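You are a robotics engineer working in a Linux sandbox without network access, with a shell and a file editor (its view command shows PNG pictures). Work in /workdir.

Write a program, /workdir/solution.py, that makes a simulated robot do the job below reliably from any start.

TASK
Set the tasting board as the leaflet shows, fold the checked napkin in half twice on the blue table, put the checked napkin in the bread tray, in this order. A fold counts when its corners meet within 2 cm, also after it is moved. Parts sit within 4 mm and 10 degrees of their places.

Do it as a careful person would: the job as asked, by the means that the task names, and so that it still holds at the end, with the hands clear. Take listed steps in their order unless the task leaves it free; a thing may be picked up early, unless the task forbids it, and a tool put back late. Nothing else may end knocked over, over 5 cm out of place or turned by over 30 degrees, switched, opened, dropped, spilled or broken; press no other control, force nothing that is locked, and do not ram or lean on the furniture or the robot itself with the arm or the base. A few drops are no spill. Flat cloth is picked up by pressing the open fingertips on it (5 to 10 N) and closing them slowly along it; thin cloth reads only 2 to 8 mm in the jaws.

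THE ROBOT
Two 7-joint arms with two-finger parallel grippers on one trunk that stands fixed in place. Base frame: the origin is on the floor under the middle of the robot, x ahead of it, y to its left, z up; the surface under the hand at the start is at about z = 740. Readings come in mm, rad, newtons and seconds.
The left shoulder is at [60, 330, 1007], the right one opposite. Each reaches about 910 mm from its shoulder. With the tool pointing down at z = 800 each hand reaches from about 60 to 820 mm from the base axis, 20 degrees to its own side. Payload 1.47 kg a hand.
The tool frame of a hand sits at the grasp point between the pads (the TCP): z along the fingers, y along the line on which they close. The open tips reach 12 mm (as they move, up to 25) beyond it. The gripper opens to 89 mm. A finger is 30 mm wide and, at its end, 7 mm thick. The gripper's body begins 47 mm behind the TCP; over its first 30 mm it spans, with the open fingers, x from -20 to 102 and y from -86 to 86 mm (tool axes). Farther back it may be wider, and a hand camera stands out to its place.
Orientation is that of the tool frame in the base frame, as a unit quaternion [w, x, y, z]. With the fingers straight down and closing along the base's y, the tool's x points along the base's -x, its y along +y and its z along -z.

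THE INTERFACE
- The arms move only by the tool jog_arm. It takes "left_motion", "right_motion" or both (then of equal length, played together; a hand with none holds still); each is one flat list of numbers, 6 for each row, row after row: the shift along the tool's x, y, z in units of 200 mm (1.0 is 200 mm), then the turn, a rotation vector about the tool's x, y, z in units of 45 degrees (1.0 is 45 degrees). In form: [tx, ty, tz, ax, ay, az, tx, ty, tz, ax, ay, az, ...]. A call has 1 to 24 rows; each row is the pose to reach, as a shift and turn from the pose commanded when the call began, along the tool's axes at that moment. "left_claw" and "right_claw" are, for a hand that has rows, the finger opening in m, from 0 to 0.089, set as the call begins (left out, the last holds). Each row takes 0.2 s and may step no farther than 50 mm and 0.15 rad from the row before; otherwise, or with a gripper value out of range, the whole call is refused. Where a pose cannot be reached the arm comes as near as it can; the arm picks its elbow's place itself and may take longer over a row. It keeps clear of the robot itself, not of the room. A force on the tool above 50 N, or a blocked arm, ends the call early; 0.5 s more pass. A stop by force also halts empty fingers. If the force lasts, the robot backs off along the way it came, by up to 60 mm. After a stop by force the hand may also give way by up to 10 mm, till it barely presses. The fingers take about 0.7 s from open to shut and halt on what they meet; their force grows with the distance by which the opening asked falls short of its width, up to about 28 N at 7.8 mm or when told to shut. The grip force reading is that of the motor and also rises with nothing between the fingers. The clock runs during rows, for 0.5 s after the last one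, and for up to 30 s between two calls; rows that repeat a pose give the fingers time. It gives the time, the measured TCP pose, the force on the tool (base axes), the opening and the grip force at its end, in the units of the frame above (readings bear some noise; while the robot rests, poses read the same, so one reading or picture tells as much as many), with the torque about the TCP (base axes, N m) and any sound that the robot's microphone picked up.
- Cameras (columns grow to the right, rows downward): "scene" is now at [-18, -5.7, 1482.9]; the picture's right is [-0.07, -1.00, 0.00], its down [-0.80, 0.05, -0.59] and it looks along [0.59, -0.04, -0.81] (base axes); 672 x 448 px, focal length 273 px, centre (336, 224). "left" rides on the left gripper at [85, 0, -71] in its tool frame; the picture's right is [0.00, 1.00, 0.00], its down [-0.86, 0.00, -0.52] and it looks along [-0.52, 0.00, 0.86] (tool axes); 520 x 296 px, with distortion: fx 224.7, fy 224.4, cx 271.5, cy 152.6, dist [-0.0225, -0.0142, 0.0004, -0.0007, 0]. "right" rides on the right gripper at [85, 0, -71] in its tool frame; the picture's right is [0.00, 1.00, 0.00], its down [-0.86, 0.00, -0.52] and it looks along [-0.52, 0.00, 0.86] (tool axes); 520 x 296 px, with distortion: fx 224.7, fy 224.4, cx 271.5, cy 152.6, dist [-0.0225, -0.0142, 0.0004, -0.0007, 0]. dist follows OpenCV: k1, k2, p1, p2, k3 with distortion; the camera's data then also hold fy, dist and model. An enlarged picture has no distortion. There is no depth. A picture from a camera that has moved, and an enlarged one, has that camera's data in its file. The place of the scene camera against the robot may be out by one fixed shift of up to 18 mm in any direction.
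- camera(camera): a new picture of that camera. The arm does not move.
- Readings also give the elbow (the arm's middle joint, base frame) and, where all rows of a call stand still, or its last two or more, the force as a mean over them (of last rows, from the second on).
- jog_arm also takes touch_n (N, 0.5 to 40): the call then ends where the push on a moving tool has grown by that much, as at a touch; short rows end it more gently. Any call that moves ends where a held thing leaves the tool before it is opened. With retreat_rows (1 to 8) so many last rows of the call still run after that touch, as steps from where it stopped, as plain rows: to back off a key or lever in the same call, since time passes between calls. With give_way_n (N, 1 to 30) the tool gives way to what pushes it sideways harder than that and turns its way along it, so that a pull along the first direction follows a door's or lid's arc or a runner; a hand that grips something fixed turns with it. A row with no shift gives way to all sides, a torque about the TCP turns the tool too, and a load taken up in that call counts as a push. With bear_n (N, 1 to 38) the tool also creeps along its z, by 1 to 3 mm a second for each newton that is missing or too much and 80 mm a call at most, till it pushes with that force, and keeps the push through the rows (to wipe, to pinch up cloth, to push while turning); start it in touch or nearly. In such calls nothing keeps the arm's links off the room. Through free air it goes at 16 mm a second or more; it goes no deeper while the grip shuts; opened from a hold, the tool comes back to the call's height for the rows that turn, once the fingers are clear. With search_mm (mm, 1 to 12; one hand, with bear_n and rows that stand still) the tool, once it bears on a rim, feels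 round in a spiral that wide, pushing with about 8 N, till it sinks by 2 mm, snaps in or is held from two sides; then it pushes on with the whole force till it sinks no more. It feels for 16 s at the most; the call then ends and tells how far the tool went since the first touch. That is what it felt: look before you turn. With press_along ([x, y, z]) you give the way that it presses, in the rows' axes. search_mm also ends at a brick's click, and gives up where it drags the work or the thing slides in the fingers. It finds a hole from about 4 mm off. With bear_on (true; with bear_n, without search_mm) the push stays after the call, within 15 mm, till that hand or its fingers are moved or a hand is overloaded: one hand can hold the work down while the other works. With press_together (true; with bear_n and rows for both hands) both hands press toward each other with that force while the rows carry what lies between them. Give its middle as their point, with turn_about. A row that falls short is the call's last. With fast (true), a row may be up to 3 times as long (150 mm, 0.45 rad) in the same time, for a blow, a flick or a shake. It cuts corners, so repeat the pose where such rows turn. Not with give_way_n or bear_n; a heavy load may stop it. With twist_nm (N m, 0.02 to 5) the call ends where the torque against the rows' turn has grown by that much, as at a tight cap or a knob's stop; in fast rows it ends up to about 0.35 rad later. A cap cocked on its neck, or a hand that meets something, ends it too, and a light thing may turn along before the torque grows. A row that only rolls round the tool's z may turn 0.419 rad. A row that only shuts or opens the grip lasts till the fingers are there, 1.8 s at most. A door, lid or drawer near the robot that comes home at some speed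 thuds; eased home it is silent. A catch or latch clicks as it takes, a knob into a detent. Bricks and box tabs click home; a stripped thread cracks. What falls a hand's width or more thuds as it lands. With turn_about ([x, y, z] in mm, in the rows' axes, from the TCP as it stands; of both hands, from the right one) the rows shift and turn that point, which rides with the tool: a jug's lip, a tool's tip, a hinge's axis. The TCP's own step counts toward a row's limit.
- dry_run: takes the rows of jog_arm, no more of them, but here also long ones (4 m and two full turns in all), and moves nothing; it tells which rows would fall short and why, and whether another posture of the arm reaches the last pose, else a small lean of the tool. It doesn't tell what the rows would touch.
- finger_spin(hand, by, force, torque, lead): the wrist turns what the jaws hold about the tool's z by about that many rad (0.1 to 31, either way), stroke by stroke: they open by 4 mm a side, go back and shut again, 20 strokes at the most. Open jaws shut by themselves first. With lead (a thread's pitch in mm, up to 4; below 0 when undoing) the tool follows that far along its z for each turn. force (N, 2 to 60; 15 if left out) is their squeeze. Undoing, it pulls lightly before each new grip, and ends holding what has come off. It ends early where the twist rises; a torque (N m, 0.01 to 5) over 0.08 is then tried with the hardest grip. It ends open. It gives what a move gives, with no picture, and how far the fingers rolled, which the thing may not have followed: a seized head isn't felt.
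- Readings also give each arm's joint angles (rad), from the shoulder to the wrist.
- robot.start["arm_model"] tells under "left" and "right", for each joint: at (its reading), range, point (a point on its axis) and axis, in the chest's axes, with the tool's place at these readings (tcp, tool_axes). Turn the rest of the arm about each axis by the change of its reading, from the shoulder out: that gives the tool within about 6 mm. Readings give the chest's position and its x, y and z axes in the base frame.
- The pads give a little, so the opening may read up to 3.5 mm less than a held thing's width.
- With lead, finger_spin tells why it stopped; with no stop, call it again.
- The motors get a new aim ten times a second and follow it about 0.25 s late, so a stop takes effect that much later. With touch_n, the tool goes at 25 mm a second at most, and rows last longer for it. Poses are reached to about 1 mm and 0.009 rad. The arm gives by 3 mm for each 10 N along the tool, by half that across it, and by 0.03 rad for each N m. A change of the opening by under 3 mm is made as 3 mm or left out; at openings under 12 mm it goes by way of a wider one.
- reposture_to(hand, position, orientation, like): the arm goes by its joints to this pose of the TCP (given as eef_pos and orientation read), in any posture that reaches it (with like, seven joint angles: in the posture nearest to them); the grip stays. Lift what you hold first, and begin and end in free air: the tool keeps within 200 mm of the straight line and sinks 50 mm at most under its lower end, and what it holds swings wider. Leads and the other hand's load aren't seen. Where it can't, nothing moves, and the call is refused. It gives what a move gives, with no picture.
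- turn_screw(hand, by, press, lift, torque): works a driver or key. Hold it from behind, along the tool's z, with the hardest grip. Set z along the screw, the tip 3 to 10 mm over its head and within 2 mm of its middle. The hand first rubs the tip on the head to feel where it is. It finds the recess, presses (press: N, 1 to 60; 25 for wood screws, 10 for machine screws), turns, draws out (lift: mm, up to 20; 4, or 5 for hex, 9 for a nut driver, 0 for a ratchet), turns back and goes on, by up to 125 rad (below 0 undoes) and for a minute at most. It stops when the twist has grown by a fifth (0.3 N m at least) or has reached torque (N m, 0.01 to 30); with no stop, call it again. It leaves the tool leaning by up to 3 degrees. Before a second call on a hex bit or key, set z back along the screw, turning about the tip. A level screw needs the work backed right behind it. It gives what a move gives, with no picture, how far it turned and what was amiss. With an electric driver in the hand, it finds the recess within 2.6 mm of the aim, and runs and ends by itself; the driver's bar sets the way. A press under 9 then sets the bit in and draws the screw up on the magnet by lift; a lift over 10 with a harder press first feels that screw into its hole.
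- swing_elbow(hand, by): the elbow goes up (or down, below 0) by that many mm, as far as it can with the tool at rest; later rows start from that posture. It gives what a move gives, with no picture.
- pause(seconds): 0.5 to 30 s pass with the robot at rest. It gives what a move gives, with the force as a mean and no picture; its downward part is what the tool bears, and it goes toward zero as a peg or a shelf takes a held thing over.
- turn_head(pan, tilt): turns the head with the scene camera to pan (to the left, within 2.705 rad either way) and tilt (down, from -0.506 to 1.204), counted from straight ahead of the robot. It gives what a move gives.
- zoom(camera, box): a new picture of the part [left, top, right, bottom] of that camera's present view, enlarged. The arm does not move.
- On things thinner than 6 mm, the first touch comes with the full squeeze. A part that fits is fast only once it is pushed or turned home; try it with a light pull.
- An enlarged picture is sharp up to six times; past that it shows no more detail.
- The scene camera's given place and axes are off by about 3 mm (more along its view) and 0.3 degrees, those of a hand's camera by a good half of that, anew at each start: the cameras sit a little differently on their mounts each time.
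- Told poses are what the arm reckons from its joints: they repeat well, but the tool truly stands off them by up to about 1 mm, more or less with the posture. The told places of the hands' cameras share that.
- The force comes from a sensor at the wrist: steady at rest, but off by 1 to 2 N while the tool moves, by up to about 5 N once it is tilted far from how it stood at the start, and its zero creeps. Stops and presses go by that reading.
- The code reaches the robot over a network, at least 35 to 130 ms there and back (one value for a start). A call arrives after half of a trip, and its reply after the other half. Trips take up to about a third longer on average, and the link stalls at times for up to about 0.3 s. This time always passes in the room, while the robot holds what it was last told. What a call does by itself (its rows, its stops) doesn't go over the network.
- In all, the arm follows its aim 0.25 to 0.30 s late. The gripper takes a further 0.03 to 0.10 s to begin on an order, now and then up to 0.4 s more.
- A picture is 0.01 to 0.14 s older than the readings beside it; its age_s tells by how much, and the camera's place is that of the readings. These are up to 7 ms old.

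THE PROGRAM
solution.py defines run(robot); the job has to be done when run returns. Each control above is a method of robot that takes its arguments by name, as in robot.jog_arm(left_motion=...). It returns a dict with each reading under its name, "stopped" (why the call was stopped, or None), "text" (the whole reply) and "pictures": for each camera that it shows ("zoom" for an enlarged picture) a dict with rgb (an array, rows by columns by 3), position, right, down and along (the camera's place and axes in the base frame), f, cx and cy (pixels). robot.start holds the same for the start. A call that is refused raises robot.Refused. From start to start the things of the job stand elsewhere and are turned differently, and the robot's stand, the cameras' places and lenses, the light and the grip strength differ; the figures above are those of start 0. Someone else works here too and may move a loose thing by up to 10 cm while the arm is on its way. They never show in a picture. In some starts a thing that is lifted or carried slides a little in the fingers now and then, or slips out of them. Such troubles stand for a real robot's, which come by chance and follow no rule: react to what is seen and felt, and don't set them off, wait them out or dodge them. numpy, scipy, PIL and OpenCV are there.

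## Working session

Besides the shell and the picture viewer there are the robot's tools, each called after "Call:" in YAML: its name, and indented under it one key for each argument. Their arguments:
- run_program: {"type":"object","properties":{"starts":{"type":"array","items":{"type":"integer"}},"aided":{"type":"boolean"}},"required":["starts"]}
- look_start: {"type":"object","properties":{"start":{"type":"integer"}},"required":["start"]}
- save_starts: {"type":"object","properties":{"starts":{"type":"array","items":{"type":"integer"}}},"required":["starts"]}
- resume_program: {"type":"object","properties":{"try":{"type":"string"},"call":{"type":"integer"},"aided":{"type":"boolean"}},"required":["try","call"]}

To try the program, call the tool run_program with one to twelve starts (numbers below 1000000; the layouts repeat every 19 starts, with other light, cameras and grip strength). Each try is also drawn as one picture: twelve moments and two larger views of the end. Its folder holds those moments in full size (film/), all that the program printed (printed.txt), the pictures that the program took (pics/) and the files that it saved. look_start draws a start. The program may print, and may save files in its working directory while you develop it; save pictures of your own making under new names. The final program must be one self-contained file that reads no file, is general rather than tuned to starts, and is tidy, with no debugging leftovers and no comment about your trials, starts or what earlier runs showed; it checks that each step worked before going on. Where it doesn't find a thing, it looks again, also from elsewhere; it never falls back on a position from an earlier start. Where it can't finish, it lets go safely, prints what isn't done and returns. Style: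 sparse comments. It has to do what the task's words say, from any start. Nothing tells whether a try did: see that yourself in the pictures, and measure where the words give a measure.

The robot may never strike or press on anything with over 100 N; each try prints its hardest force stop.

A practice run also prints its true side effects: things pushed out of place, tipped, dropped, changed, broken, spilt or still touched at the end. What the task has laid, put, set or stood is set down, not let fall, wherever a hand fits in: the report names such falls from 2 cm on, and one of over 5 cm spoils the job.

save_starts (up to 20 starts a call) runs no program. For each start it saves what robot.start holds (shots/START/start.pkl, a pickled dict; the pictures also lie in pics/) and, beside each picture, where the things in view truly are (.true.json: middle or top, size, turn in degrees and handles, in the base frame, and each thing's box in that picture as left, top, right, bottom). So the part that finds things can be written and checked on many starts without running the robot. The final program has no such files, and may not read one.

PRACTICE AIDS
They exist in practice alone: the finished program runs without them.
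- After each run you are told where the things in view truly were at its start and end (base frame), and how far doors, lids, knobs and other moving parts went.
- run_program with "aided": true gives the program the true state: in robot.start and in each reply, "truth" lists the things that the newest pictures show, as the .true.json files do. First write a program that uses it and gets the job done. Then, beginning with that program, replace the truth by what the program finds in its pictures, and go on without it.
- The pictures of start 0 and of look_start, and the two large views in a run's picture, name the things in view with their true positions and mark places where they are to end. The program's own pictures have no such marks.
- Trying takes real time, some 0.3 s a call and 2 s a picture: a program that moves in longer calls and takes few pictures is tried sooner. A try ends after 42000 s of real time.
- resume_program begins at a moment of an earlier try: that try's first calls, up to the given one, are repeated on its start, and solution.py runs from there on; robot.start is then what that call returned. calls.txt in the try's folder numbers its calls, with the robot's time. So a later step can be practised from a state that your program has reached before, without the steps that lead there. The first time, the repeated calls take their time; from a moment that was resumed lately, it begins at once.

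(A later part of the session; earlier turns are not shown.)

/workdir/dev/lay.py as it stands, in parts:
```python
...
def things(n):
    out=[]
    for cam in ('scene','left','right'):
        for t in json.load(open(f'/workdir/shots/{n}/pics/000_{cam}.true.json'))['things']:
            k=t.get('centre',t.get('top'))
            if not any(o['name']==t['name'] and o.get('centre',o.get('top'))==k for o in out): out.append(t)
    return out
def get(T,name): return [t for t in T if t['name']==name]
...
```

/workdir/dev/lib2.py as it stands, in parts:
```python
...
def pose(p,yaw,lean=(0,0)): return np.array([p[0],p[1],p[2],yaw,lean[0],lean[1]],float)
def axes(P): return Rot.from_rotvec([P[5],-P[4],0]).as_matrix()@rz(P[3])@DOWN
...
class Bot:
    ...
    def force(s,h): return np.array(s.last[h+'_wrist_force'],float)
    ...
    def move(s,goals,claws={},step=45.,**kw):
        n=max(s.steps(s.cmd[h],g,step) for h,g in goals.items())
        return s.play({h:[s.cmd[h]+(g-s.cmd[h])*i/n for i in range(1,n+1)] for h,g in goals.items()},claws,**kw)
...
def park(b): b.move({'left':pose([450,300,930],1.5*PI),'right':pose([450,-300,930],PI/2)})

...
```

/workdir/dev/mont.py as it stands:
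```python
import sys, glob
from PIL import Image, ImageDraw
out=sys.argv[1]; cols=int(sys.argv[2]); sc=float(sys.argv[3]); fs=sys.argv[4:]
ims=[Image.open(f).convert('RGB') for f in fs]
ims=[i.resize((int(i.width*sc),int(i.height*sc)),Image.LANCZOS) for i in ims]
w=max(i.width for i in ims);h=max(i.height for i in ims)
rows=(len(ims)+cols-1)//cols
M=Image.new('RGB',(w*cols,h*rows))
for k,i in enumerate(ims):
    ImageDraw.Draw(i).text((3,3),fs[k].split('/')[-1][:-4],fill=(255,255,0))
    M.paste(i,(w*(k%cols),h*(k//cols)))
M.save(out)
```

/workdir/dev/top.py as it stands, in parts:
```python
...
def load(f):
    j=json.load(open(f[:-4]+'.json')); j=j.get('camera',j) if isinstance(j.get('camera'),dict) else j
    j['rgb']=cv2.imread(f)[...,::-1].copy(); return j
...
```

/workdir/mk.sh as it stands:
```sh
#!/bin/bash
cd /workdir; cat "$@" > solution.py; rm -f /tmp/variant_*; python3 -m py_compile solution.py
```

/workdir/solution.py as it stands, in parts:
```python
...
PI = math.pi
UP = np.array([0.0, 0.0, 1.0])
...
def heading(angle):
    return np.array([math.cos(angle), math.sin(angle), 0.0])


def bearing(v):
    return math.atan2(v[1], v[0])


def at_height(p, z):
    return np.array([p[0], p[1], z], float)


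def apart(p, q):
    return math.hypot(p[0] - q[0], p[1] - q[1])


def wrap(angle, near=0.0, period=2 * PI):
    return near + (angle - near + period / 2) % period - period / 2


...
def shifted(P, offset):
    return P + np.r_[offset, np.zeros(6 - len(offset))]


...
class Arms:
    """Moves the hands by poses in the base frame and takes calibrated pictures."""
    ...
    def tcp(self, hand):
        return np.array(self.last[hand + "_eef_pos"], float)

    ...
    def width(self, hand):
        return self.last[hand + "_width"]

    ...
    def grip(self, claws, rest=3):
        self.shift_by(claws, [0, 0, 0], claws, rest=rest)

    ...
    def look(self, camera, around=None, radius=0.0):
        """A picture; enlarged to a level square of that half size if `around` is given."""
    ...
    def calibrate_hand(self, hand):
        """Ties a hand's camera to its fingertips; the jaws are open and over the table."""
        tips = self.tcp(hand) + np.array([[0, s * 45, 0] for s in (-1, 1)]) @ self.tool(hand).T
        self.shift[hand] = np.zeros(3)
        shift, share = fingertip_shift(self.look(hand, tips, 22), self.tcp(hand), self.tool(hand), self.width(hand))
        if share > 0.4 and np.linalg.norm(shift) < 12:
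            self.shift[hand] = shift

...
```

View /workdir/pics/m.png

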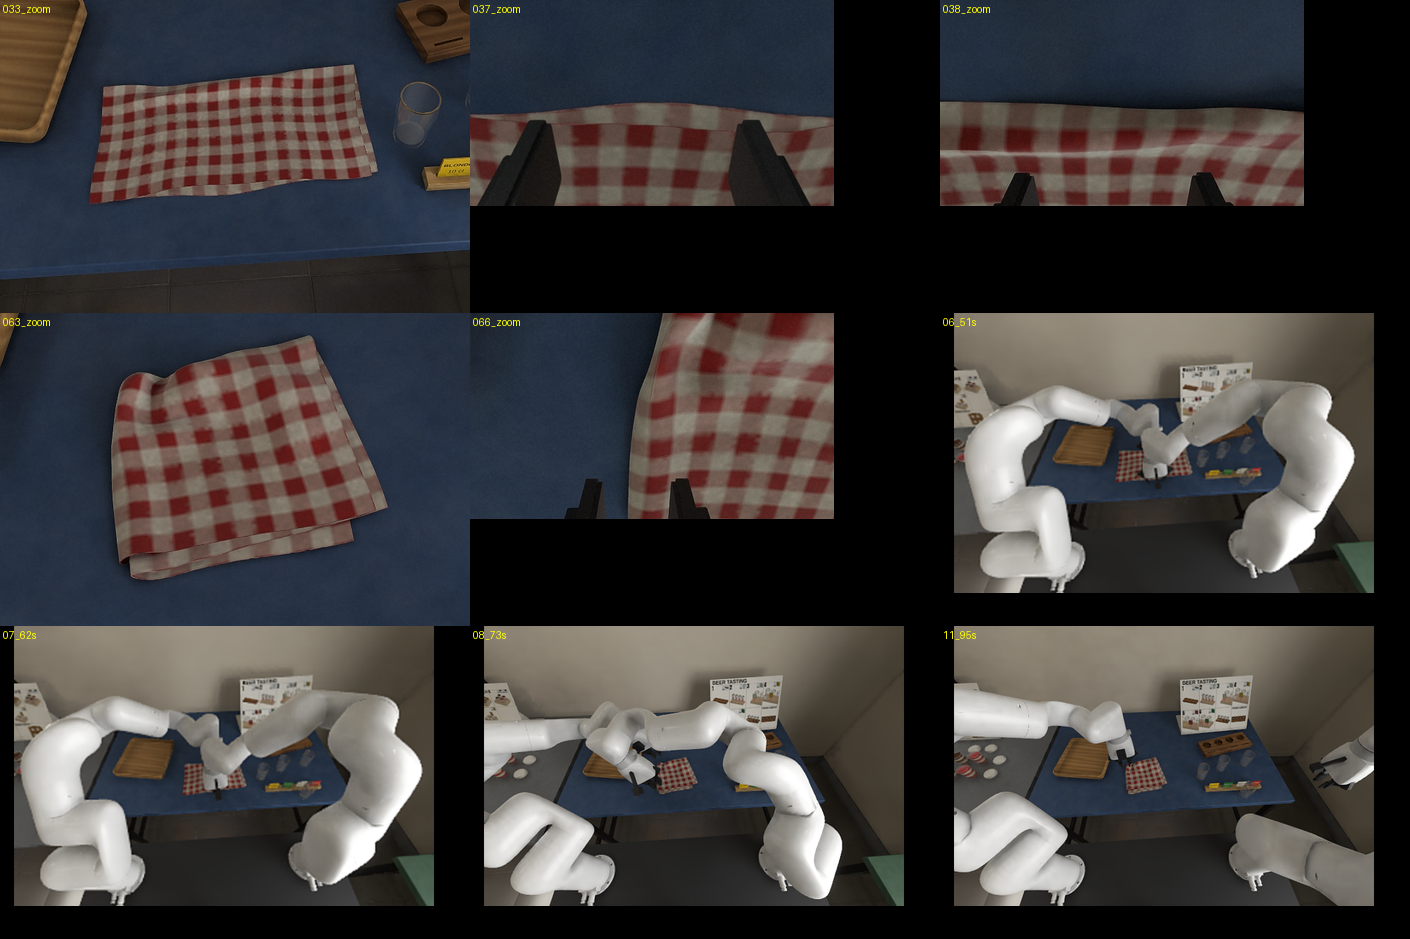

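```bash
cd /workdir
cat dev/lay.py; python3 - <<'E'
import json
d=json.load(open('/workdir/shots/3/pics/000_scene.true.json'))
ts=d if isinstance(d,list) else d.get('things',d)
for t in ts: print(json.dumps(t)[:420])
E
cat dev/t_cal.py | head -30; cat dev/top.py
```

```text
import json, numpy as np, glob, math
def things(n):
    out=[]
    for cam in ('scene','left','right'):
        for t in json.load(open(f'/workdir/shots/{n}/pics/000_{cam}.true.json'))['things']:
            k=t.get('centre',t.get('top'))
            if not any(o['name']==t['name'] and o.get('centre',o.get('top'))==k for o in out): out.append(t)
    return out
def get(T,name): return [t for t in T if t['name']==name]
def boxdist(p,c,size,yaw):
    a=math.radians(yaw); d=np.array(p[:2])-np.array(c[:2]); u=abs(d@[math.cos(a),math.sin(a)])-size[0]/2; v=abs(d@[-math.sin(a),math.cos(a)])-size[1]/2
    return math.hypot(max(u,0),max(v,0)) if max(u,v)>0 else max(u,v)
if __name__=='__main__':
  for n in range(19):
    T=things(n); C=np.array(get(T,'checked napkin')[0]['own_corners']); c=C.mean(0)
    g=lambda sx,sy: C[np.argmax((C-c)@[sx,sy,0])]
    FL,FR,NL,NR=g(1,1),g(1,-1),g(-1,1),g(-1,-1)
    B=get(T,'beer tasting board')[0]; tr=get(T,'bread tray')[0]; lf=get(T,'leaflet'); tb=get(T,'blue table')[0]
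    a=math.radians(B['yaw']); u=np.array([math.cos(a),math.sin(a)]); v=np.array([-u[1],u[0]])
    W=[np.array(B['centre'][:2])+u*k+v*16 for k in (-108,108)]
    R=(FR+NR)/2; L=(FL+NL)/2
    cards=[t for t in T if 'card' in t['name']]
    print(n,'c',c[:2].round(),'R',R[:2].round(),'board %.0f'%boxdist(R,B['centre'],B['size'],B['yaw']),'well',[ (w-R[:2]).round().tolist() for w in W if np.linalg.norm(w-R[:2])<200],'card',min(((np.array(t['centre'][:2])-R[:2]).round().tolist() for t in cards),key=np.linalg.norm),'L',L[:2].round(),'tray %.0f'%boxdist(L,tr['top'],[255,255],tr['yaw']),tr['top'][:2],round((tr['yaw']+45)%90-45),'edge',tb['top'][0]-350)
{"name": "beer tasting board", "centre": [560.0, -363.0, 751.0], "size": [296.0, 108.0, 22.0], "yaw": 84.0, "tilt": 0, "foot_top_z": [740.0, 762.0], "box": [390, 173, 482, 206]}
{"name": "tasting glass", "centre": [421.0, -231.0, 784.0], "size": [53.0, 53.0, 88.0], "yaw": -117.0, "tilt": 0, "foot_top_z": [740.0, 828.0], "box": [396, 203, 417, 231]}
{"name": "wheat beer card", "centre": [320.0, -408.0, 770.0], "size": [44.0, 3.0, 50.0], "yaw": -90.0, "tilt": 0, "foot_top_z": [745.0, 795.0], "box": [460, 244, 481, 251]}
{"name": "tasting glass", "centre": [411.0, -433.0, 784.0], "size": [53.0, 53.0, 88.0], "yaw": 49.0, "tilt": 0, "foot_top_z": [740.0, 828.0], "box": [459, 204, 487, 232]}
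{"name": "pale beer card", "centre": [320.0, -276.0, 770.0], "size": [44.0, 3.0, 50.0], "yaw": -90.0, "tilt": 0, "foot_top_z": [745.0, 795.0], "box": [416, 245, 435, 253]}
{"name": "tasting glass", "centre": [495.0, -581.0, 784.0], "size": [53.0, 53.0, 88.0], "yaw": -148.0, "tilt": 0, "foot_top_z": [740.0, 828.0], "box": [495, 181, 525, 209]}
{"name": "amber beer card", "centre": [320.0, -474.0, 770.0], "size": [44.0, 3.0, 50.0], "yaw": -90.0, "tilt": 0, "foot_top_z": [745.0, 795.0], "box": [482, 243, 504, 251]}
{"name": "tasting glass", "centre": [243.0, -188.0, 784.0], "size": [53.0, 53.0, 88.0], "yaw": 128.0, "tilt": 0, "foot_top_z": [740.0, 828.0], "box": [390, 259, 414, 286]}
{"name": "hoppy beer card", "centre": [320.0, -342.0, 770.0], "size": [44.0, 3.0, 50.0], "yaw": -90.0, "tilt": 0, "foot_top_z": [745.0, 795.0], "box": [438, 244, 458, 252]}
{"name": "checked napkin", "centre": [515.0, -3.0, 740.0], "corners": [[330.0, 184.0, 741.0], [331.0, -179.0, 741.0], [691.0, -184.0, 741.0], [690.0, 179.0, 741.0]], "top_z": 743.0, "own_corners": [[330.0, 184.0, 741.0], [331.0, -179.0, 741.0], [691.0, -184.0, 741.0], [690.0, 179.0, 741.0]], "lies_open": 1.0, "box": [270, 164, 390, 256]}
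{"name": "blue table", "top": [595.0, -30.0, 740.0], "size": [1220.0, 700.0], "yaw": -90.0}
{"name": "bread tray", "top": [434.0, 385.0, 745.0], "size": [243.0, 243.0], "yaw": -77.0}
{"name": "bread tray", "centre": [434.0, 385.0, 755.0], "size": [255.0, 255.0, 30.0], "yaw": -77.0, "tilt": 0, "foot_top_z": [740.0, 770.0], "box": [160, 186, 253, 272]}
{"name": "leaflet", "centre": [802.0, -252.0, 873.0], "size": [420.0, 193.0, 265.0], "yaw": -92.0, "tilt": 0, "foot_top_z": [740.0, 1005.0], "box": [339, 68, 470, 161]}
import sys,pickle,json; sys.path.insert(0,'/workdir/dev')
exec(open('/workdir/src/core.py').read())
from lay import things,get
S=[]
for n in range(19):
    s=pickle.load(open(f'/workdir/shots/{n}/start.pkl','rb')); row=[]
    for h in HANDS:
        q=s[h+'_orientation']; R=Rotation.from_quat([*q[1:],q[0]]).as_matrix()
        sh,g=fingertip_shift(View(s['pictures'][h]),np.array(s[h+'_eef_pos']),R,s[h+'_width']); S.append(sh); row+=[sh.round(1),round(g,2)]
    T=things(n); C=np.array(get(T,'checked napkin')[0]['own_corners'],float); out=[]
    for cam in ('scene','left'):
        v=View(s['pictures'][cam]); c=C.mean(0)
        px=v.sample(grid(c,np.array([1.,0,0]),span(-150,150,2),np.array([0,1.,0]),span(-150,150,2))).reshape(-1,3); px=px[px[:,0]>px[:,2]]
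        allp=v.rgb.reshape(-1,3); tb=np.median(allp[allp[:,2]>1.5*allp[:,0]+5],0)
        o=np.argsort(px[:,1]); wh=np.median(px[o[-len(o)//8:]],0); rd=np.median(px[o[:len(o)//8]],0)
        out+=[tb.astype(int).tolist(),wh.astype(int).tolist(),rd.astype(int).tolist()]
        if cam=='scene':
            for nm,k in (('bread tray','top'),('beer tasting board','centre')):
                t=get(T,nm)[0]; out.append(np.median(v.sample(grid(np.array(t[k],float),np.array([1.,0,0]),span(-40,40,2),np.array([0,1.,0]),span(-40,40,2))).reshape(-1,3),0).astype(int).tolist())
    print(n,*row,*(out if n%2==0 else []))
print(np.mean(S,0),np.std(S,0))
import sys, json, numpy as np, cv2
sys.path.insert(0,'/workdir/dev')
from viz import *
def load(f):
    j=json.load(open(f[:-4]+'.json')); j=j.get('camera',j) if isinstance(j.get('camera'),dict) else j
    j['rgb']=cv2.imread(f)[...,::-1].copy(); return j
def top(pic,x0,x1,y0,y1,s,z=741,grid=10,gain=1.6):
    return rect(pic,[0,0,z],[0,-1,0],[-1,0,0],(-y1,-y0),(-x1,-x0),s,grid,gain)
if __name__=='__main__':
    a=sys.argv; save('/workdir/pics/m.png',top(load(a[1]),*map(float,a[2:7])))
```

```bash
cd /workdir && python3 dev/mont.py pics/m.png 2 1.0 runs/053_start0/pics/005_scene.png runs/053_start13/pics/005_scene.png shots/3/pics/000_right.png shots/6/pics/000_right.png
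```

```text
(no output)
```

View /workdir/pics/m.png

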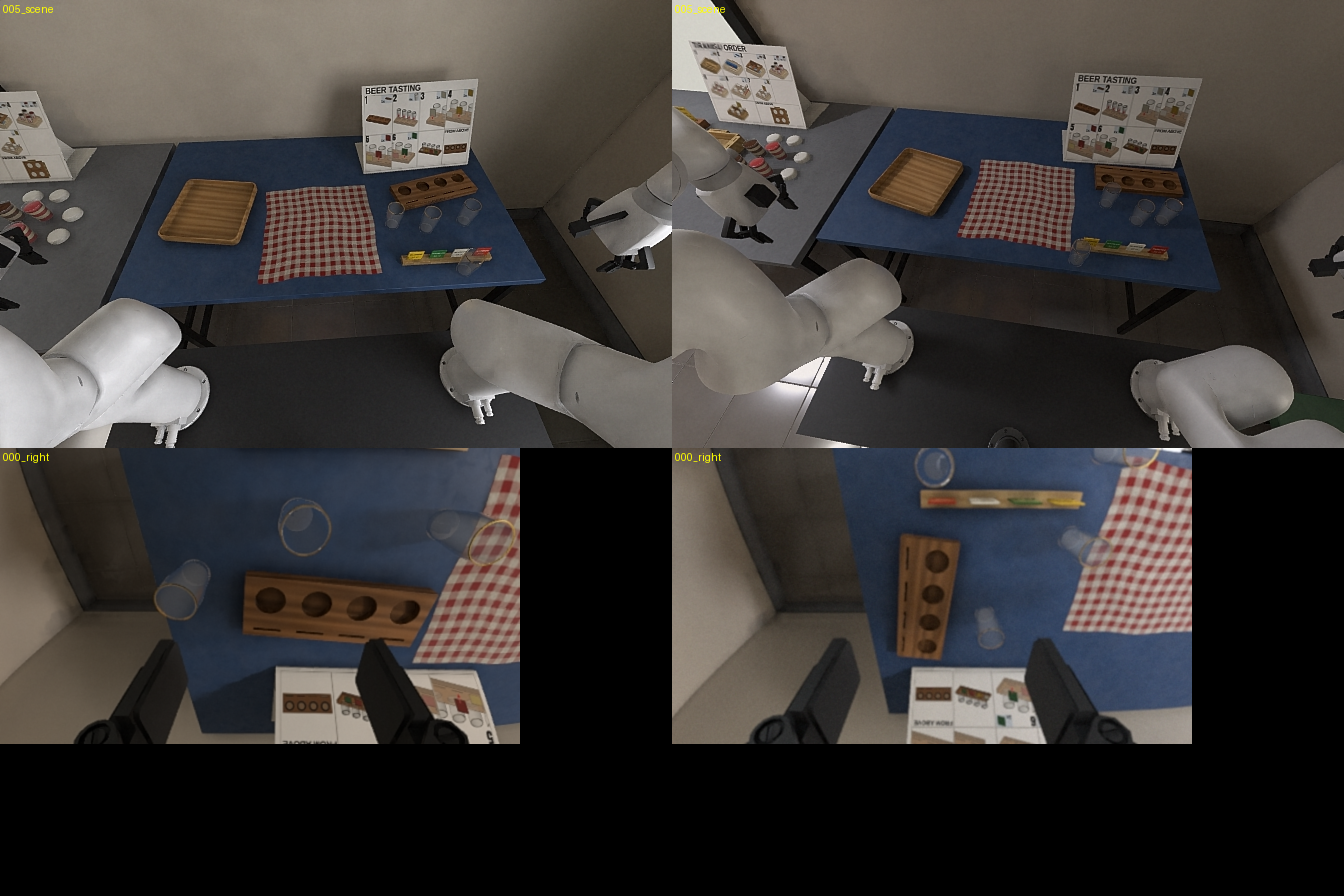

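```bash
cd /workdir && python3 - <<'E'
import sys; sys.path.insert(0,'dev')
from lay import *
for n in range(19):
    T=things(n); B=get(T,'beer tasting board')[0]; a=math.radians(B['yaw']); u=np.array([math.cos(a),math.sin(a)]); v=np.array([-u[1],u[0]]); c=np.array(B['centre'][:2])
    S=np.array([60,-330.])
    W=[c+u*k+v*16 for k in (-108,108)]; L=[c+u*k-v*40 for k in (-108,108)]
    G=[np.array(t['centre'][:2]) for t in get(T,'tasting glass')]; lf=get(T,'leaflet')[0]
    K=[t for t in T if 'card' in t['name']]
    print(n,B['centre'][:2],B['yaw'],'wells',[round(np.linalg.norm(w-S)) for w in W],'slots',[round(np.linalg.norm(w-S)) for w in L],'glass',[(g.astype(int).tolist()) for g in G],'cards',K[0]['centre'][0],[int(k['centre'][1]) for k in K][:1],set(k['yaw'] for k in K),'leaf',lf['centre'][:2],lf['yaw'])
E
ls runs | head -8; ls runs/001*/pics | head -30
```

```text
0 [652.0, -414.0] -76.0 wells [582, 660] slots [527, 612] glass [[509, -237], [485, -345], [328, -417], [508, -478]] cards 370.0 [-408] {-90.0} leaf [867.0, -378.0] -86.0
1 [581.0, -243.0] -89.0 wells [570, 539] slots [517, 483] glass [[434, -136], [343, -161], [436, -263], [471, -399]] cards 270.0 [-308] {-90.0} leaf [784.0, -199.0] -92.0
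002_start0
003_start0
004_start0
005_start0
006_start0
007_start0
008_start0
008_start19Traceback (most recent call last):
  File "<stdin>", line 7, in <module>
IndexError: list index out of range
ls: cannot access 'runs/001*/pics': No such file or directory
```

```bash
cd /workdir && python3 - <<'E'
import sys; sys.path.insert(0,'dev')
from lay import *
for n in range(2,19):
    T=things(n); B=get(T,'beer tasting board')[0]; a=math.radians(B['yaw']); u=np.array([math.cos(a),math.sin(a)]); v=np.array([-u[1],u[0]]); c=np.array(B['centre'][:2])
    S=np.array([60,-330.])
    W=[c+u*k+v*16 for k in (-108,108)]; L=[c+u*k-v*40 for k in (-108,108)]
    G=[np.array(t['centre'][:2]) for t in get(T,'tasting glass')]; lf=get(T,'leaflet')
    K=[t for t in T if 'card' in t['name']]
    print(n,[int(x) for x in B['centre'][:2]],int(B['yaw']),'w',[round(np.linalg.norm(w-S)) for w in W],'s',[round(np.linalg.norm(w-S)) for w in L],'g',*['%d,%d'%tuple(g) for g in G],'cards',int(K[0]['centre'][0]),int(np.mean([k['centre'][1] for k in K])),set(k['yaw'] for k in K),[(l['centre'][:2],l['yaw']) for l in lf])
E
grep -l . runs/00[234]_start0/printed.txt; ls runs/002_start0/pics | grep png | tr '\n' ' '
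```

```text
2 [658, -468] -83 w [601, 673] s [546, 624] g 503,-350 437,-478 297,-544 490,-584 cards 370 -425 {-90.0} []
3 [560, -363] 84 w [493, 501] s [548, 556] g 421,-231 411,-433 495,-581 243,-188 cards 320 -375 {-90.0} [([802.0, -252.0], -92.0)]
4 [598, -326] -107 w [594, 532] s [544, 476] g 364,-201 454,-187 405,-360 523,-531 cards 320 -325 {-90.0} [([839.0, -322.0], -91.0)]
5 [687, -382] -92 w [649, 659] s [594, 604] g 538,-322 393,-593 430,-224 450,-400 cards 370 -375 {-90.0} []
6 [534, -564] -7 w [422, 627] s [446, 644] g 562,-429 243,-266 271,-533 387,-284 cards 320 -425 {-90.0} []
7 [686, -250] -87 w [664, 648] s [609, 592] g 541,-137 467,-220 556,-398 412,-475 cards 370 -274 {-90.0} []
8 [628, -309] -86 w [591, 598] s [536, 543] g 380,-339 457,-457 507,-342 262,-256 cards 320 -325 {-90.0} [([809.0, -275.0], -91.0)]
9 [585, -340] 85 w [513, 528] s [568, 582] g 462,-175 337,-490 335,-360 440,-444 cards 270 -275 {-90.0} [([770.0, -222.0], -89.0)]
10 [666, -297] -101 w [657, 606] s [605, 550] g 515,-176 321,-152 496,-290 429,-403 cards 370 -274 {-90.0} []
11 [638, -420] -88 w [591, 630] s [535, 577] g 423,-342 270,-293 250,-419 407,-505 cards 320 -425 {-90.0} []
12 [602, -334] 88 w [534, 540] s [589, 595] g 427,-155 471,-327 422,-235 437,-491 cards 320 -275 {-90.0} []
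13 [720, -357] 90 w [658, 649] s [713, 705] g 601,-241 556,-419 369,-139 541,-335 cards 420 -274 {-90.0} []
14 [657, -221] -80 w [633, 632] s [578, 576] g 494,-111 312,-174 333,-453 489,-415 cards 370 -224 {-90.0} []
15 [661, -245] -96 w [657, 606] s [605, 550] g 476,-230 460,-464 503,-381 366,-462 cards 370 -274 {-90.0} []
16 [588, -335] -88 w [550, 559] s [495, 505] g 470,-224 288,-329 470,-486 383,-516 cards 370 -324 {-90.0} []
17 [696, -337] 71 w [595, 664] s [650, 714] g 493,-179 534,-323 474,-523 352,-210 cards 420 -324 {-90.0} []
18 [626, -311] -85 w [587, 598] s [531, 543] g 494,-225 292,-270 502,-345 429,-526 cards 370 -325 {-90.0} []
runs/002_start0/printed.txt
runs/003_start0/printed.txt
runs/004_start0/printed.txt
000_left.png 000_right.png 000_scene.png 001_zoom.png 002_zoom.png 003_zoom.png 004_zoom.png 005_zoom.png 006_zoom.png 
```

```bash
cd /workdir && python3 - <<'E'
import pickle,numpy as np
s=pickle.load(open('shots/0/start.pkl','rb'))
m=s['arm_model']['right']
print(m.keys() if isinstance(m,dict) else type(m))
for k,v in m.items():
    if isinstance(v,list) and isinstance(v[0],dict):
        for j in v: print(j)
    else: print(k,v)
E
python3 dev/mont.py pics/m.png 2 1.0 runs/002_start0/pics/00{1,2,3,4}_zoom.png
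```

```text
dict_keys(['at', 'range', 'point', 'axis', 'slides', 'tcp', 'tool_axes'])
at [-1.10026, -0.27698, 0.78575, 2.05041, 0.20211, 1.29469, 2.75134]
range [[-3.05433, 3.05433], [-2.02458, 2.05949], [-3.05433, 3.05433], [-0.05236, 3.15905], [-3.05433, 3.05433], [-1.65806, 3.10669], [-3.05433, 3.05433]]
point [[60.0, -330.0, 0.0], [60.0, -330.0, 0.0], [23.7, -258.6, 281.8], [73.0, -273.6, 292.0], [402.8, -392.3, 271.7], [402.8, -392.3, 271.7], [473.1, -421.2, 174.7]]
axis [[0.0, 0.0, 1.0], [0.8914, 0.4533, 0.0], [-0.1239, 0.2437, 0.9619], [0.3216, 0.9269, -0.1934], [0.89, -0.3657, -0.2725], [0.38, 0.925, -0.0003], [0.0001, -0.0004, -1.0]]
slides [False, False, False, False, False, False, False]
tcp [473.2, -421.3, 24.9]
tool_axes [[-1.0, -0.0005, -0.0001], [-0.0005, 1.0, -0.0004], [0.0001, -0.0004, -1.0]]
```

View /workdir/pics/m.png

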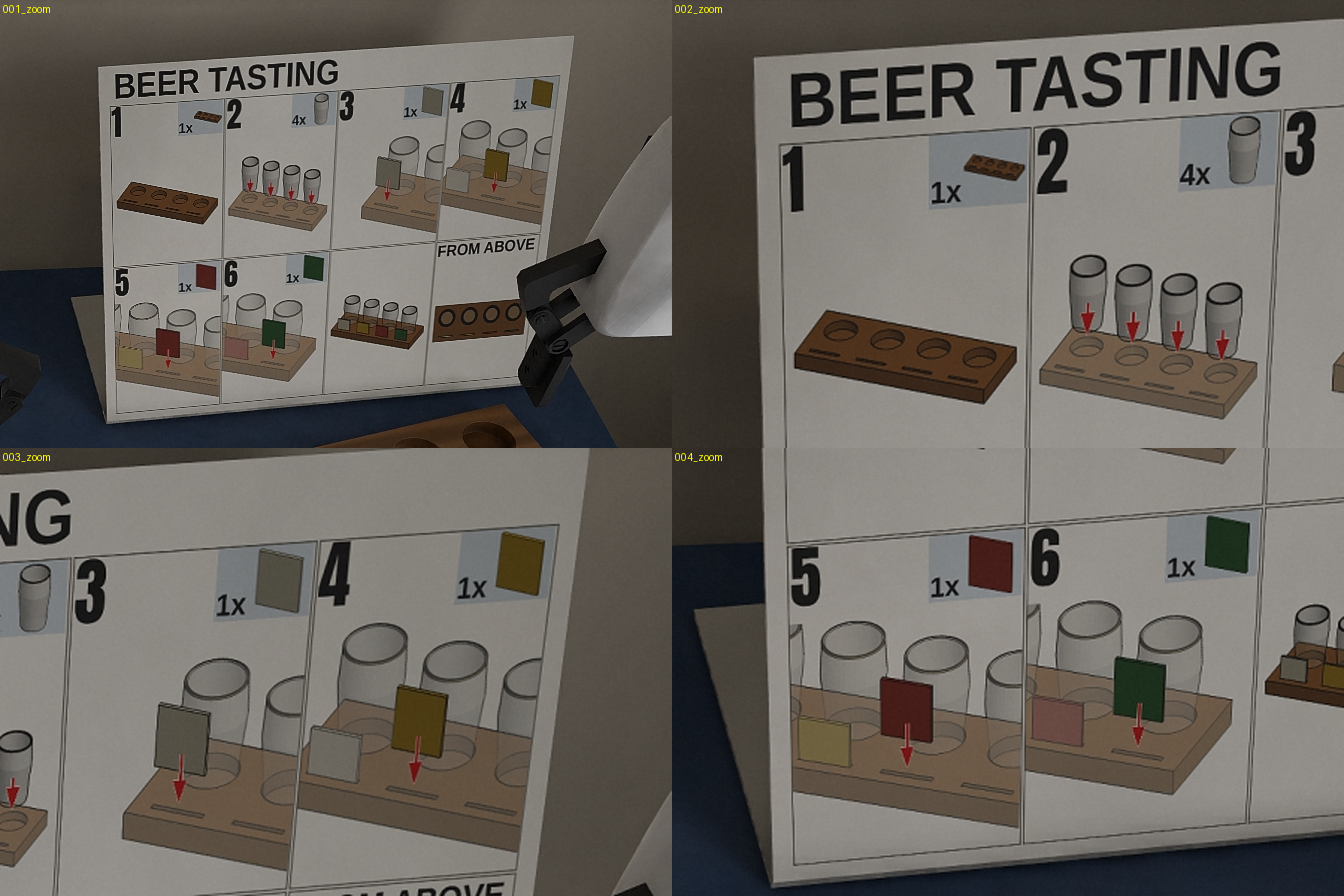

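```bash
cd /workdir && cat > dev/b1.py <<'E'

import json
def truth(robot):
    return robot.camera(camera='scene')['truth']
def fit_yaw(yaw, p):
    return wrap(yaw, PI + bearing(p - np.array([60, -330, 0])))
def outlean(p, z):
    d = at_height(p, 0) - np.array([60, -330, 0]); r = np.linalg.norm(d)
    for a in np.arange(0, 0.4, 0.01):
        if math.hypot(r - 76*math.cos(a) - 247*math.sin(a), z - 1007 + 247*math.cos(a) - 76*math.sin(a)) < 632: break
    return a * d[:2] / r
def run(robot):
    A = Arms(robot); H = 'right'
    A.calibrate_hand(H); A.park(yaws={'right': 1.5*PI})
    T = truth(robot); B = [t for t in T if 'board' in t['name']][0]
    c = at_height(B['centre'], 762); u = heading(math.radians(B['yaw'])); v = np.cross(u, UP)
    A.look('scene', [480, -370, 780], 290); A.look('scene', c, 170)
    cam = u if u[0] < 0 else -u
    G = [np.array(t['centre']) for t in T if 'glass' in t['name']]
    try:
      for k, g in enumerate(G):
        T2 = [np.array(t['centre']) for t in truth(robot) if 'glass' in t['name']]
        well = c + (72*k - 108)*u - 16*v
        yaw = fit_yaw(bearing(-cam), well)
        py = 1.5*PI
        A.move({H: pose(at_height(g, 900), py)}, {H: 74}, rest=1)
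        V = robot.camera(camera=H)['truth']; g2 = min([np.array(t['centre']) for t in V if 'glass' in t['name']], key=lambda q: apart(q, g))
        if apart(g, g2) > 3: print('moved', g, g2)
        A.move({H: pose(at_height(g2, 870), py)}, rest=1); A.look(H, at_height(g2, 828), 45)
        A.move({H: pose(at_height(g2, 812), py)}); A.grip({H: 44}); w = A.width(H)
        A.move({H: pose(at_height(g2, 925), py)}); A.look(H, A.tcp(H), 40)
        A.move({H: pose(at_height(well, 925), yaw, outlean(well, 925))})
        A.move({H: pose(at_height(well, 850), yaw)}, rest=1); A.look(H); A.look(H, well, 70)
        s = A.move({H: pose(at_height(well, 812), yaw)}, touch_n=3)
        print('glass', w, A.width(H), 'z', A.tcp(H)[2], A.force(H), bool(s))
        A.grip({H: 64}); A.move({H: pose(at_height(well, 900), yaw)}); A.look(H, at_height(well, 835), 45)
      A.park([H], yaws={'right': 1.5*PI}); A.look('scene', [480, -370, 780], 290)
      T = truth(robot)
      for k, name in enumerate(['wheat', 'pale', 'amber', 'hoppy']):
        t = [t for t in T if name in t['name']][0]; p = np.array(t['centre'])
        slot = c + (72*k - 108)*u + 40*v
        yaw = fit_yaw(bearing(-cam), slot); py = fit_yaw(yaw - math.radians(B['yaw'] - t['yaw']), p)
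        A.move({H: pose(at_height(A.tcp(H), 910), A.pose(H)[3])})
        A.move({H: pose(at_height(p, 910), py)}, {H: 20})
        A.move({H: pose(at_height(p, 850), py)}, rest=1); A.look(H, at_height(p, 790), 40)
        A.move({H: pose(at_height(p, 803), py)}); A.grip({H: 0}); w = A.width(H); f = A.force(H)
        A.move({H: pose(at_height(p, 830), py)}, step=10); A.move({H: pose(at_height(p, 915), py)}); A.look(H, A.tcp(H) - 35*UP, 30)
        def at(z):
            P = pose(at_height(slot, z + 58), yaw, outlean(slot, z + 58)); return shifted(P, -58*axes(P)[:, 2]*[1, 1, 0])
        A.move({H: at(857)}); A.move({H: at(772)}, rest=1); A.look(H); A.look(H, slot + 15*UP, 35)
        s = A.move({H: at(742)}, touch_n=3)
        print('card', w, f, 'bottom z', A.tcp(H)[2] - 58, A.force(H), bool(s), at(750)[4:].round(2))
        A.grip({H: 13}); A.move({H: at(790)}); A.look(H, slot + 20*UP, 35); A.move({H: at(850)})
      A.park([H]); A.look('scene', c, 170)
    except (Failed, robot.Refused) as e: print('FAILED', e)
E
./mk.sh src/core.py dev/b1.py
```

```text
(no output)
```

Call:
run_program:
  starts: [0,13,6]
  aided: true

```text
start 0: the program ran to its end; ended at 156 s after 151 calls; force stops 0; side effects: none; picture: runs/054_start0/film.png
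truly, at the start (base frame, mm): beer tasting board middle [652.0, -414.0, 751.0], turned -76.0 degrees; tasting glass middle [509.0, -237.0, 784.0], turned 14.0 degrees; wheat beer card middle [370.0, -408.0, 770.0], turned -90.0 degrees; tasting glass middle [485.0, -345.0, 784.0], turned -122.0 degrees; pale beer card middle [370.0, -275.0, 770.0], turned -90.0 degrees; tasting glass middle [328.0, -417.0, 784.0], turned -3.0 degrees; amber beer card middle [370.0, -474.0, 770.0], turned -90.0 degrees; tasting glass middle [508.0, -478.0, 784.0], turned 24.0 degrees; hoppy beer card middle [370.0, -342.0, 770.0], turned -90.0 degrees; checked napkin middle [516.0, 5.0, 740.0], its own corners [[325.0, 186.0, 741.0], [338.0, -176.0, 741.0], [698.0, -170.0, 741.0], [685.0, 193.0, 741.0]], 100% lying open; blue table top [645.0, -30.0, 740.0], turned -90.0 degrees; bread tray top [602.0, 366.0, 745.0], turned -98.0 degrees; leaflet middle [867.0, -378.0, 873.0], turned -86.0 degrees
truly, at the end (base frame, mm): beer tasting board middle [653.0, -414.0, 751.0], turned -76.0 degrees; tasting glass middle [642.0, -305.0, 793.0], turned 28.0 degrees; wheat beer card middle [589.0, -319.0, 774.0], turned -76.0 degrees; tasting glass middle [662.0, -375.0, 793.0], turned -108.0 degrees; pale beer card middle [606.0, -389.0, 774.0], turned -76.0 degrees; tasting glass middle [678.0, -444.0, 793.0], turned 12.0 degrees; amber beer card middle [624.0, -459.0, 774.0], turned -76.0 degrees; tasting glass middle [696.0, -515.0, 793.0], turned 38.0 degrees; hoppy beer card middle [641.0, -528.0, 774.0], turned -76.0 degrees; checked napkin middle [516.0, 5.0, 740.0], its own corners [[325.0, 186.0, 741.0], [338.0, -176.0, 741.0], [698.0, -170.0, 741.0], [685.0, 193.0, 741.0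]], 100% lying open; blue table top [645.0, -30.0, 740.0], turned -90.0 degrees; bread tray top [602.0, 366.0, 745.0], turned -98.0 degrees; domed lid middle [530.0, 835.0, 748.0], turned -90.0 degrees
glass 51.2 51.2 z 821.0 [-0.1  0.3 -0.2] True
glass 52.8 52.8 z 820.7 [ 0.2  0.  -0.2] True
glass 52.8 52.8 z 825.1 [-0.1  0.1 -0.3] True
glass 52.5 52.5 z 821.0 [0.  0.  0.1] True
card 2.8 [ 1.   0.1 -0.1] bottom z 761.2 [ 0.1  0.3 -0.2] True [0. 0.]
card 2.8 [0.  0.  0.1] bottom z 748.8 [-0.2  0.   0.4] True [0. 0.]
card 2.8 [ 0.1  0.3 -0.3] bottom z 749.1 [-0.3  0.2  0.1] True [0. 0.]
card 2.8 [ 0.1  0.3 -0.2] bottom z 748.6 [ 0.1  0.  -0.2] True [0. 0.]

start 13: the program ran to its end; ended at 223 s after 166 calls; force stops 0; side effects: none; picture: runs/054_start13/film.png
truly, at the start (base frame, mm): beer tasting board middle [720.0, -357.0, 751.0], turned 90.0 degrees; tasting glass middle [601.0, -241.0, 784.0], turned 94.0 degrees; wheat beer card middle [420.0, -308.0, 770.0], turned -90.0 degrees; tasting glass middle [556.0, -419.0, 784.0], turned 150.0 degrees; pale beer card middle [420.0, -175.0, 770.0], turned -90.0 degrees; tasting glass middle [369.0, -139.0, 784.0], turned 109.0 degrees; amber beer card middle [420.0, -374.0, 770.0], turned -90.0 degrees; tasting glass middle [541.0, -335.0, 784.0], turned 166.0 degrees; hoppy beer card middle [420.0, -242.0, 770.0], turned -90.0 degrees; checked napkin middle [585.0, 50.0, 740.0], its own corners [[402.0, 240.0, 741.0], [399.0, -123.0, 741.0], [759.0, -133.0, 741.0], [762.0, 230.0, 741.0]], 100% lying open; blue table top [695.0, 70.0, 740.0], turned -90.0 degrees; bread tray top [612.0, 435.0, 745.0], turned -103.0 degrees
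truly, at the end (base frame, mm): beer tasting board middle [720.0, -357.0, 751.0], turned 90.0 degrees; tasting glass middle [703.0, -465.0, 793.0], turned -80.0 degrees; wheat beer card middle [760.0, -466.0, 774.0], turned 90.0 degrees; tasting glass middle [702.0, -392.0, 793.0], turned -26.0 degrees; pale beer card middle [760.0, -393.0, 774.0], turned 90.0 degrees; tasting glass middle [704.0, -320.0, 793.0], turned -71.0 degrees; amber beer card middle [760.0, -320.0, 774.0], turned 90.0 degrees; tasting glass middle [702.0, -249.0, 793.0], turned -22.0 degrees; hoppy beer card middle [746.0, -249.0, 781.0], turned 90.0 degrees; checked napkin middle [585.0, 50.0, 740.0], its own corners [[402.0, 240.0, 741.0], [399.0, -123.0, 741.0], [759.0, -133.0, 741.0], [762.0, 230.0, 741.0]], 100% lying open; blue table top [695.0, 70.0, 740.0], turned -90.0 degrees; bread tray top [612.0, 435.0, 745.0], turned -103.0 degrees; bread tray middle [612.0, 435.0, 755.0], turned -103.0 degrees
glass 52.6 51.9 z 821.3 [ 0.3  0.  -0.3] True
glass 52.6 52.6 z 821.7 [ 0.3  0.1 -0.3] True
glass 51.5 51.5 z 821.1 [ 0.6  0.  -0.1] True
glass 51.1 50.7 z 837.7 [ 0.8 -0.5  0.2] True
card 2.7 [ 0.2 -0.3 -0.1] bottom z 749.3 [ 0.  -0.3  0.6] True [ 0.03 -0.01]
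card 2.7 [ 0.4 -0.2 -0.4] bottom z 748.4 [ 0.6 -0.6  0.2] True [0. 0.]
card 2.7 [ 0.2 -0.1  0.1] bottom z 753.0 [ 0.  -0.7 -0.1] True [0. 0.]
card 2.7 [ 0.3 -0.9  0. ] bottom z 761.7 [ 0.5 -0.3 -0.3] True [0. 0.]

start 6: the program ran to its end; ended at 49 s after 35 calls; force stops 0; side effects: none; picture: runs/054_start6/film.png
truly, at the start (base frame, mm): beer tasting board middle [534.0, -564.0, 751.0], turned -7.0 degrees; tasting glass middle [562.0, -429.0, 784.0], turned 4.0 degrees; wheat beer card middle [320.0, -458.0, 770.0], turned -90.0 degrees; tasting glass middle [243.0, -266.0, 784.0], turned -96.0 degrees; pale beer card middle [320.0, -326.0, 770.0], turned -90.0 degrees; tasting glass middle [271.0, -533.0, 784.0], turned 89.0 degrees; amber beer card middle [320.0, -524.0, 770.0], turned -90.0 degrees; tasting glass middle [387.0, -284.0, 784.0], turned -137.0 degrees; hoppy beer card middle [320.0, -392.0, 770.0], turned -90.0 degrees; checked napkin middle [438.0, -51.0, 740.0], its own corners [[256.0, 139.0, 741.0], [251.0, -223.0, 741.0], [611.0, -235.0, 741.0], [616.0, 128.0, 741.0]], 100% lying open; blue table top [595.0, -80.0, 740.0], turned -90.0 degrees; bread tray top [493.0, 343.0, 745.0], turned -83.0 degrees; bread tray middle [493.0, 343.0, 755.0], turned -83.0 degrees
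truly, at the end (base frame, mm): beer tasting board middle [534.0, -564.0, 751.0], turned -7.0 degrees; tasting glass middle [631.0, -396.0, 784.0], turned 8.0 degrees; wheat beer card middle [320.0, -458.0, 770.0], turned -90.0 degrees; tasting glass middle [324.0, -239.0, 765.0], turned -86.0 degrees; pale beer card middle [320.0, -326.0, 770.0], turned -90.0 degrees; tasting glass middle [271.0, -533.0, 784.0], turned 89.0 degrees; amber beer card middle [320.0, -524.0, 770.0], turned -90.0 degrees; tasting glass middle [390.0, -285.0, 784.0], turned -137.0 degrees; hoppy beer card middle [320.0, -392.0, 770.0], turned -90.0 degrees; checked napkin middle [438.0, -51.0, 740.0], its own corners [[256.0, 139.0, 741.0], [251.0, -223.0, 741.0], [611.0, -235.0, 741.0], [616.0, 128.0, 741.0]], 100% lying open; blue table top [595.0, -80.0, 740.0], turned -90.0 degrees; bread tray top [493.0, 343.0, 745.0], turned -83.0 degrees; bread tray middle [493.0, 343.0, 755.0], turned -83.0 degrees; domed lid middle [570.0, 785.0, 748.0], turned -90.0 degrees
glass 43.9 43.9 z 812.1 [0.1 0.1 0. ] False
FAILED an arm was stopped: stopped in row 1 (right hand): the held thing left the tool; the commanded pose is now the measured one
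```

```bash
cd /workdir && cat runs/054_start6/calls.txt | tr '\n' ';'; echo; ls runs/054_start6/pics | grep png | tr '\n' ' '; python3 dev/mont.py pics/m.png 3 0.7 $(ls runs/054_start6/pics/*zoom.png | sed -n '1p;3,8p') runs/054_start6/film/1[01]*.png
```

```text
1 0.1 s zoom;2 5.6 s jog_arm;3 9.2 s jog_arm;4 9.2 s camera;5 9.3 s zoom;6 9.5 s zoom;7 9.6 s camera;8 12.3 s jog_arm;9 12.4 s camera;10 13.4 s jog_arm;11 13.5 s zoom;12 14.6 s jog_arm;13 16.2 s jog_arm;14 17.5 s jog_arm;15 17.6 s zoom;16 23.0 s jog_arm;17 26.5 s jog_arm;18 27.8 s jog_arm;19 27.9 s camera;20 28.0 s zoom;21 30.1 s jog_arm;22 32.0 s jog_arm;23 33.4 s jog_arm;24 33.5 s zoom;25 33.6 s camera;26 39.1 s jog_arm;27 42.8 s jog_arm;28 42.9 s camera;29 44.0 s jog_arm;30 44.1 s zoom;31 45.1 s jog_arm;32 47.0 s jog_arm;33 48.3 s jog_arm;34 48.4 s zoom;35 49.0 s jog_arm;
000_left.png 000_right.png 000_scene.png 001_zoom.png 005_scene.png 006_zoom.png 007_zoom.png 008_scene.png 010_right.png 012_zoom.png 017_zoom.png 022_right.png 023_zoom.png 028_zoom.png 029_scene.png 033_right.png 035_zoom.png 040_zoom.png 
```

View /workdir/pics/m.png

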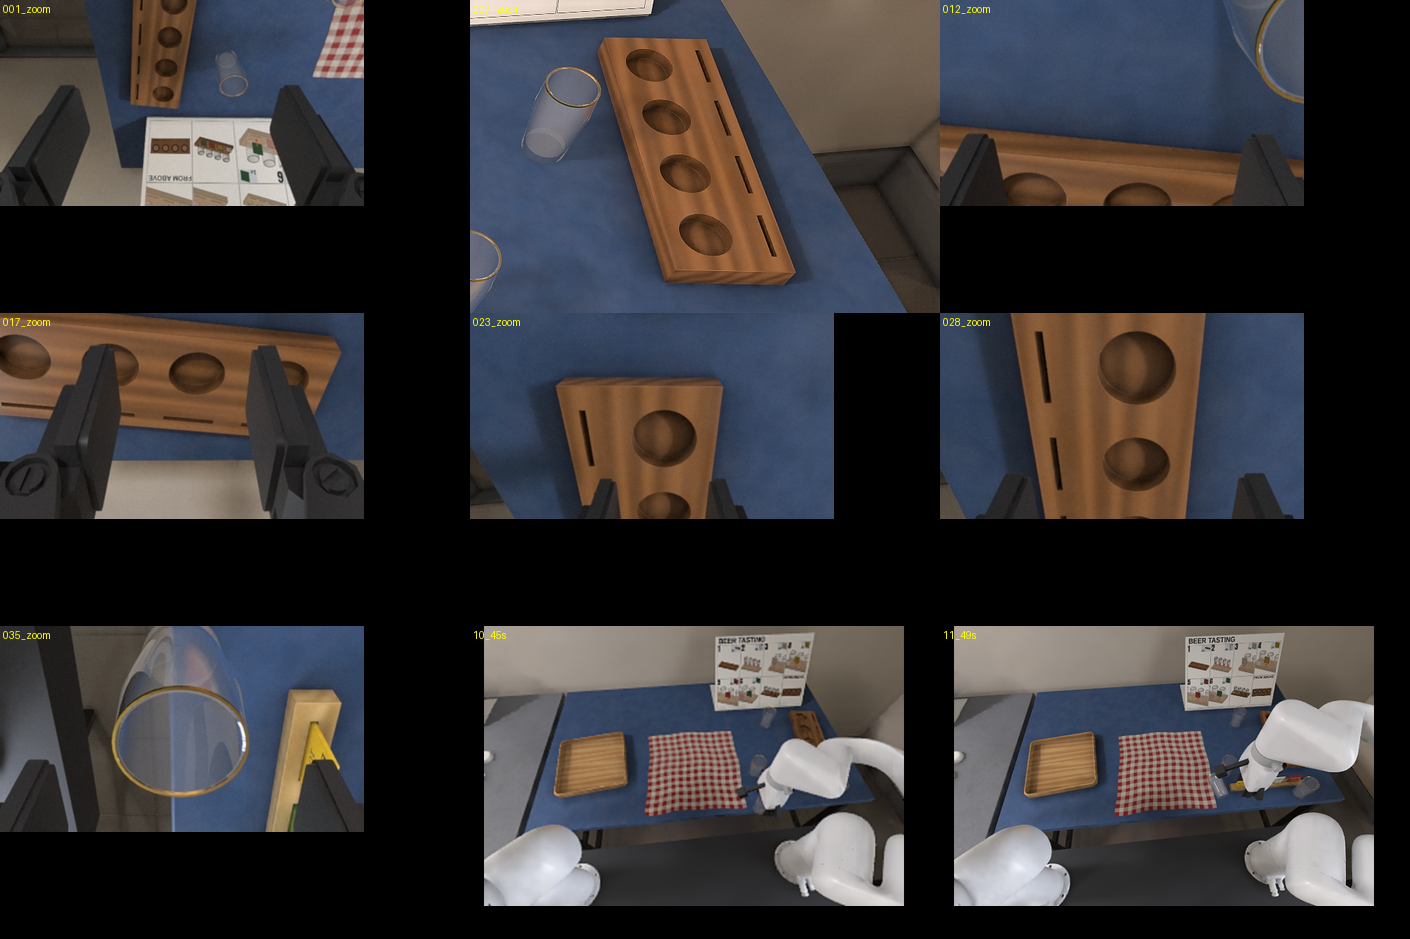

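```bash
cd /workdir && Z0=($(ls runs/054_start0/pics/*zoom.png)); Z13=($(ls runs/054_start13/pics/*zoom.png)); python3 dev/mont.py pics/m.png 3 0.85 runs/054_start6/pics/040_zoom.png ${Z0[4]} ${Z0[5]} ${Z0[12]} ${Z0[13]} ${Z0[14]} ${Z13[16]} ${Z13[17]} ${Z13[18]} ${Z0[20]} ${Z0[21]} ${Z0[22]} ${Z0[23]} ${Z13[33]} ${Z13[34]}; echo ${#Z0[@]}; grep -c . runs/054_start13/calls.txt
```

```text
37
166
```

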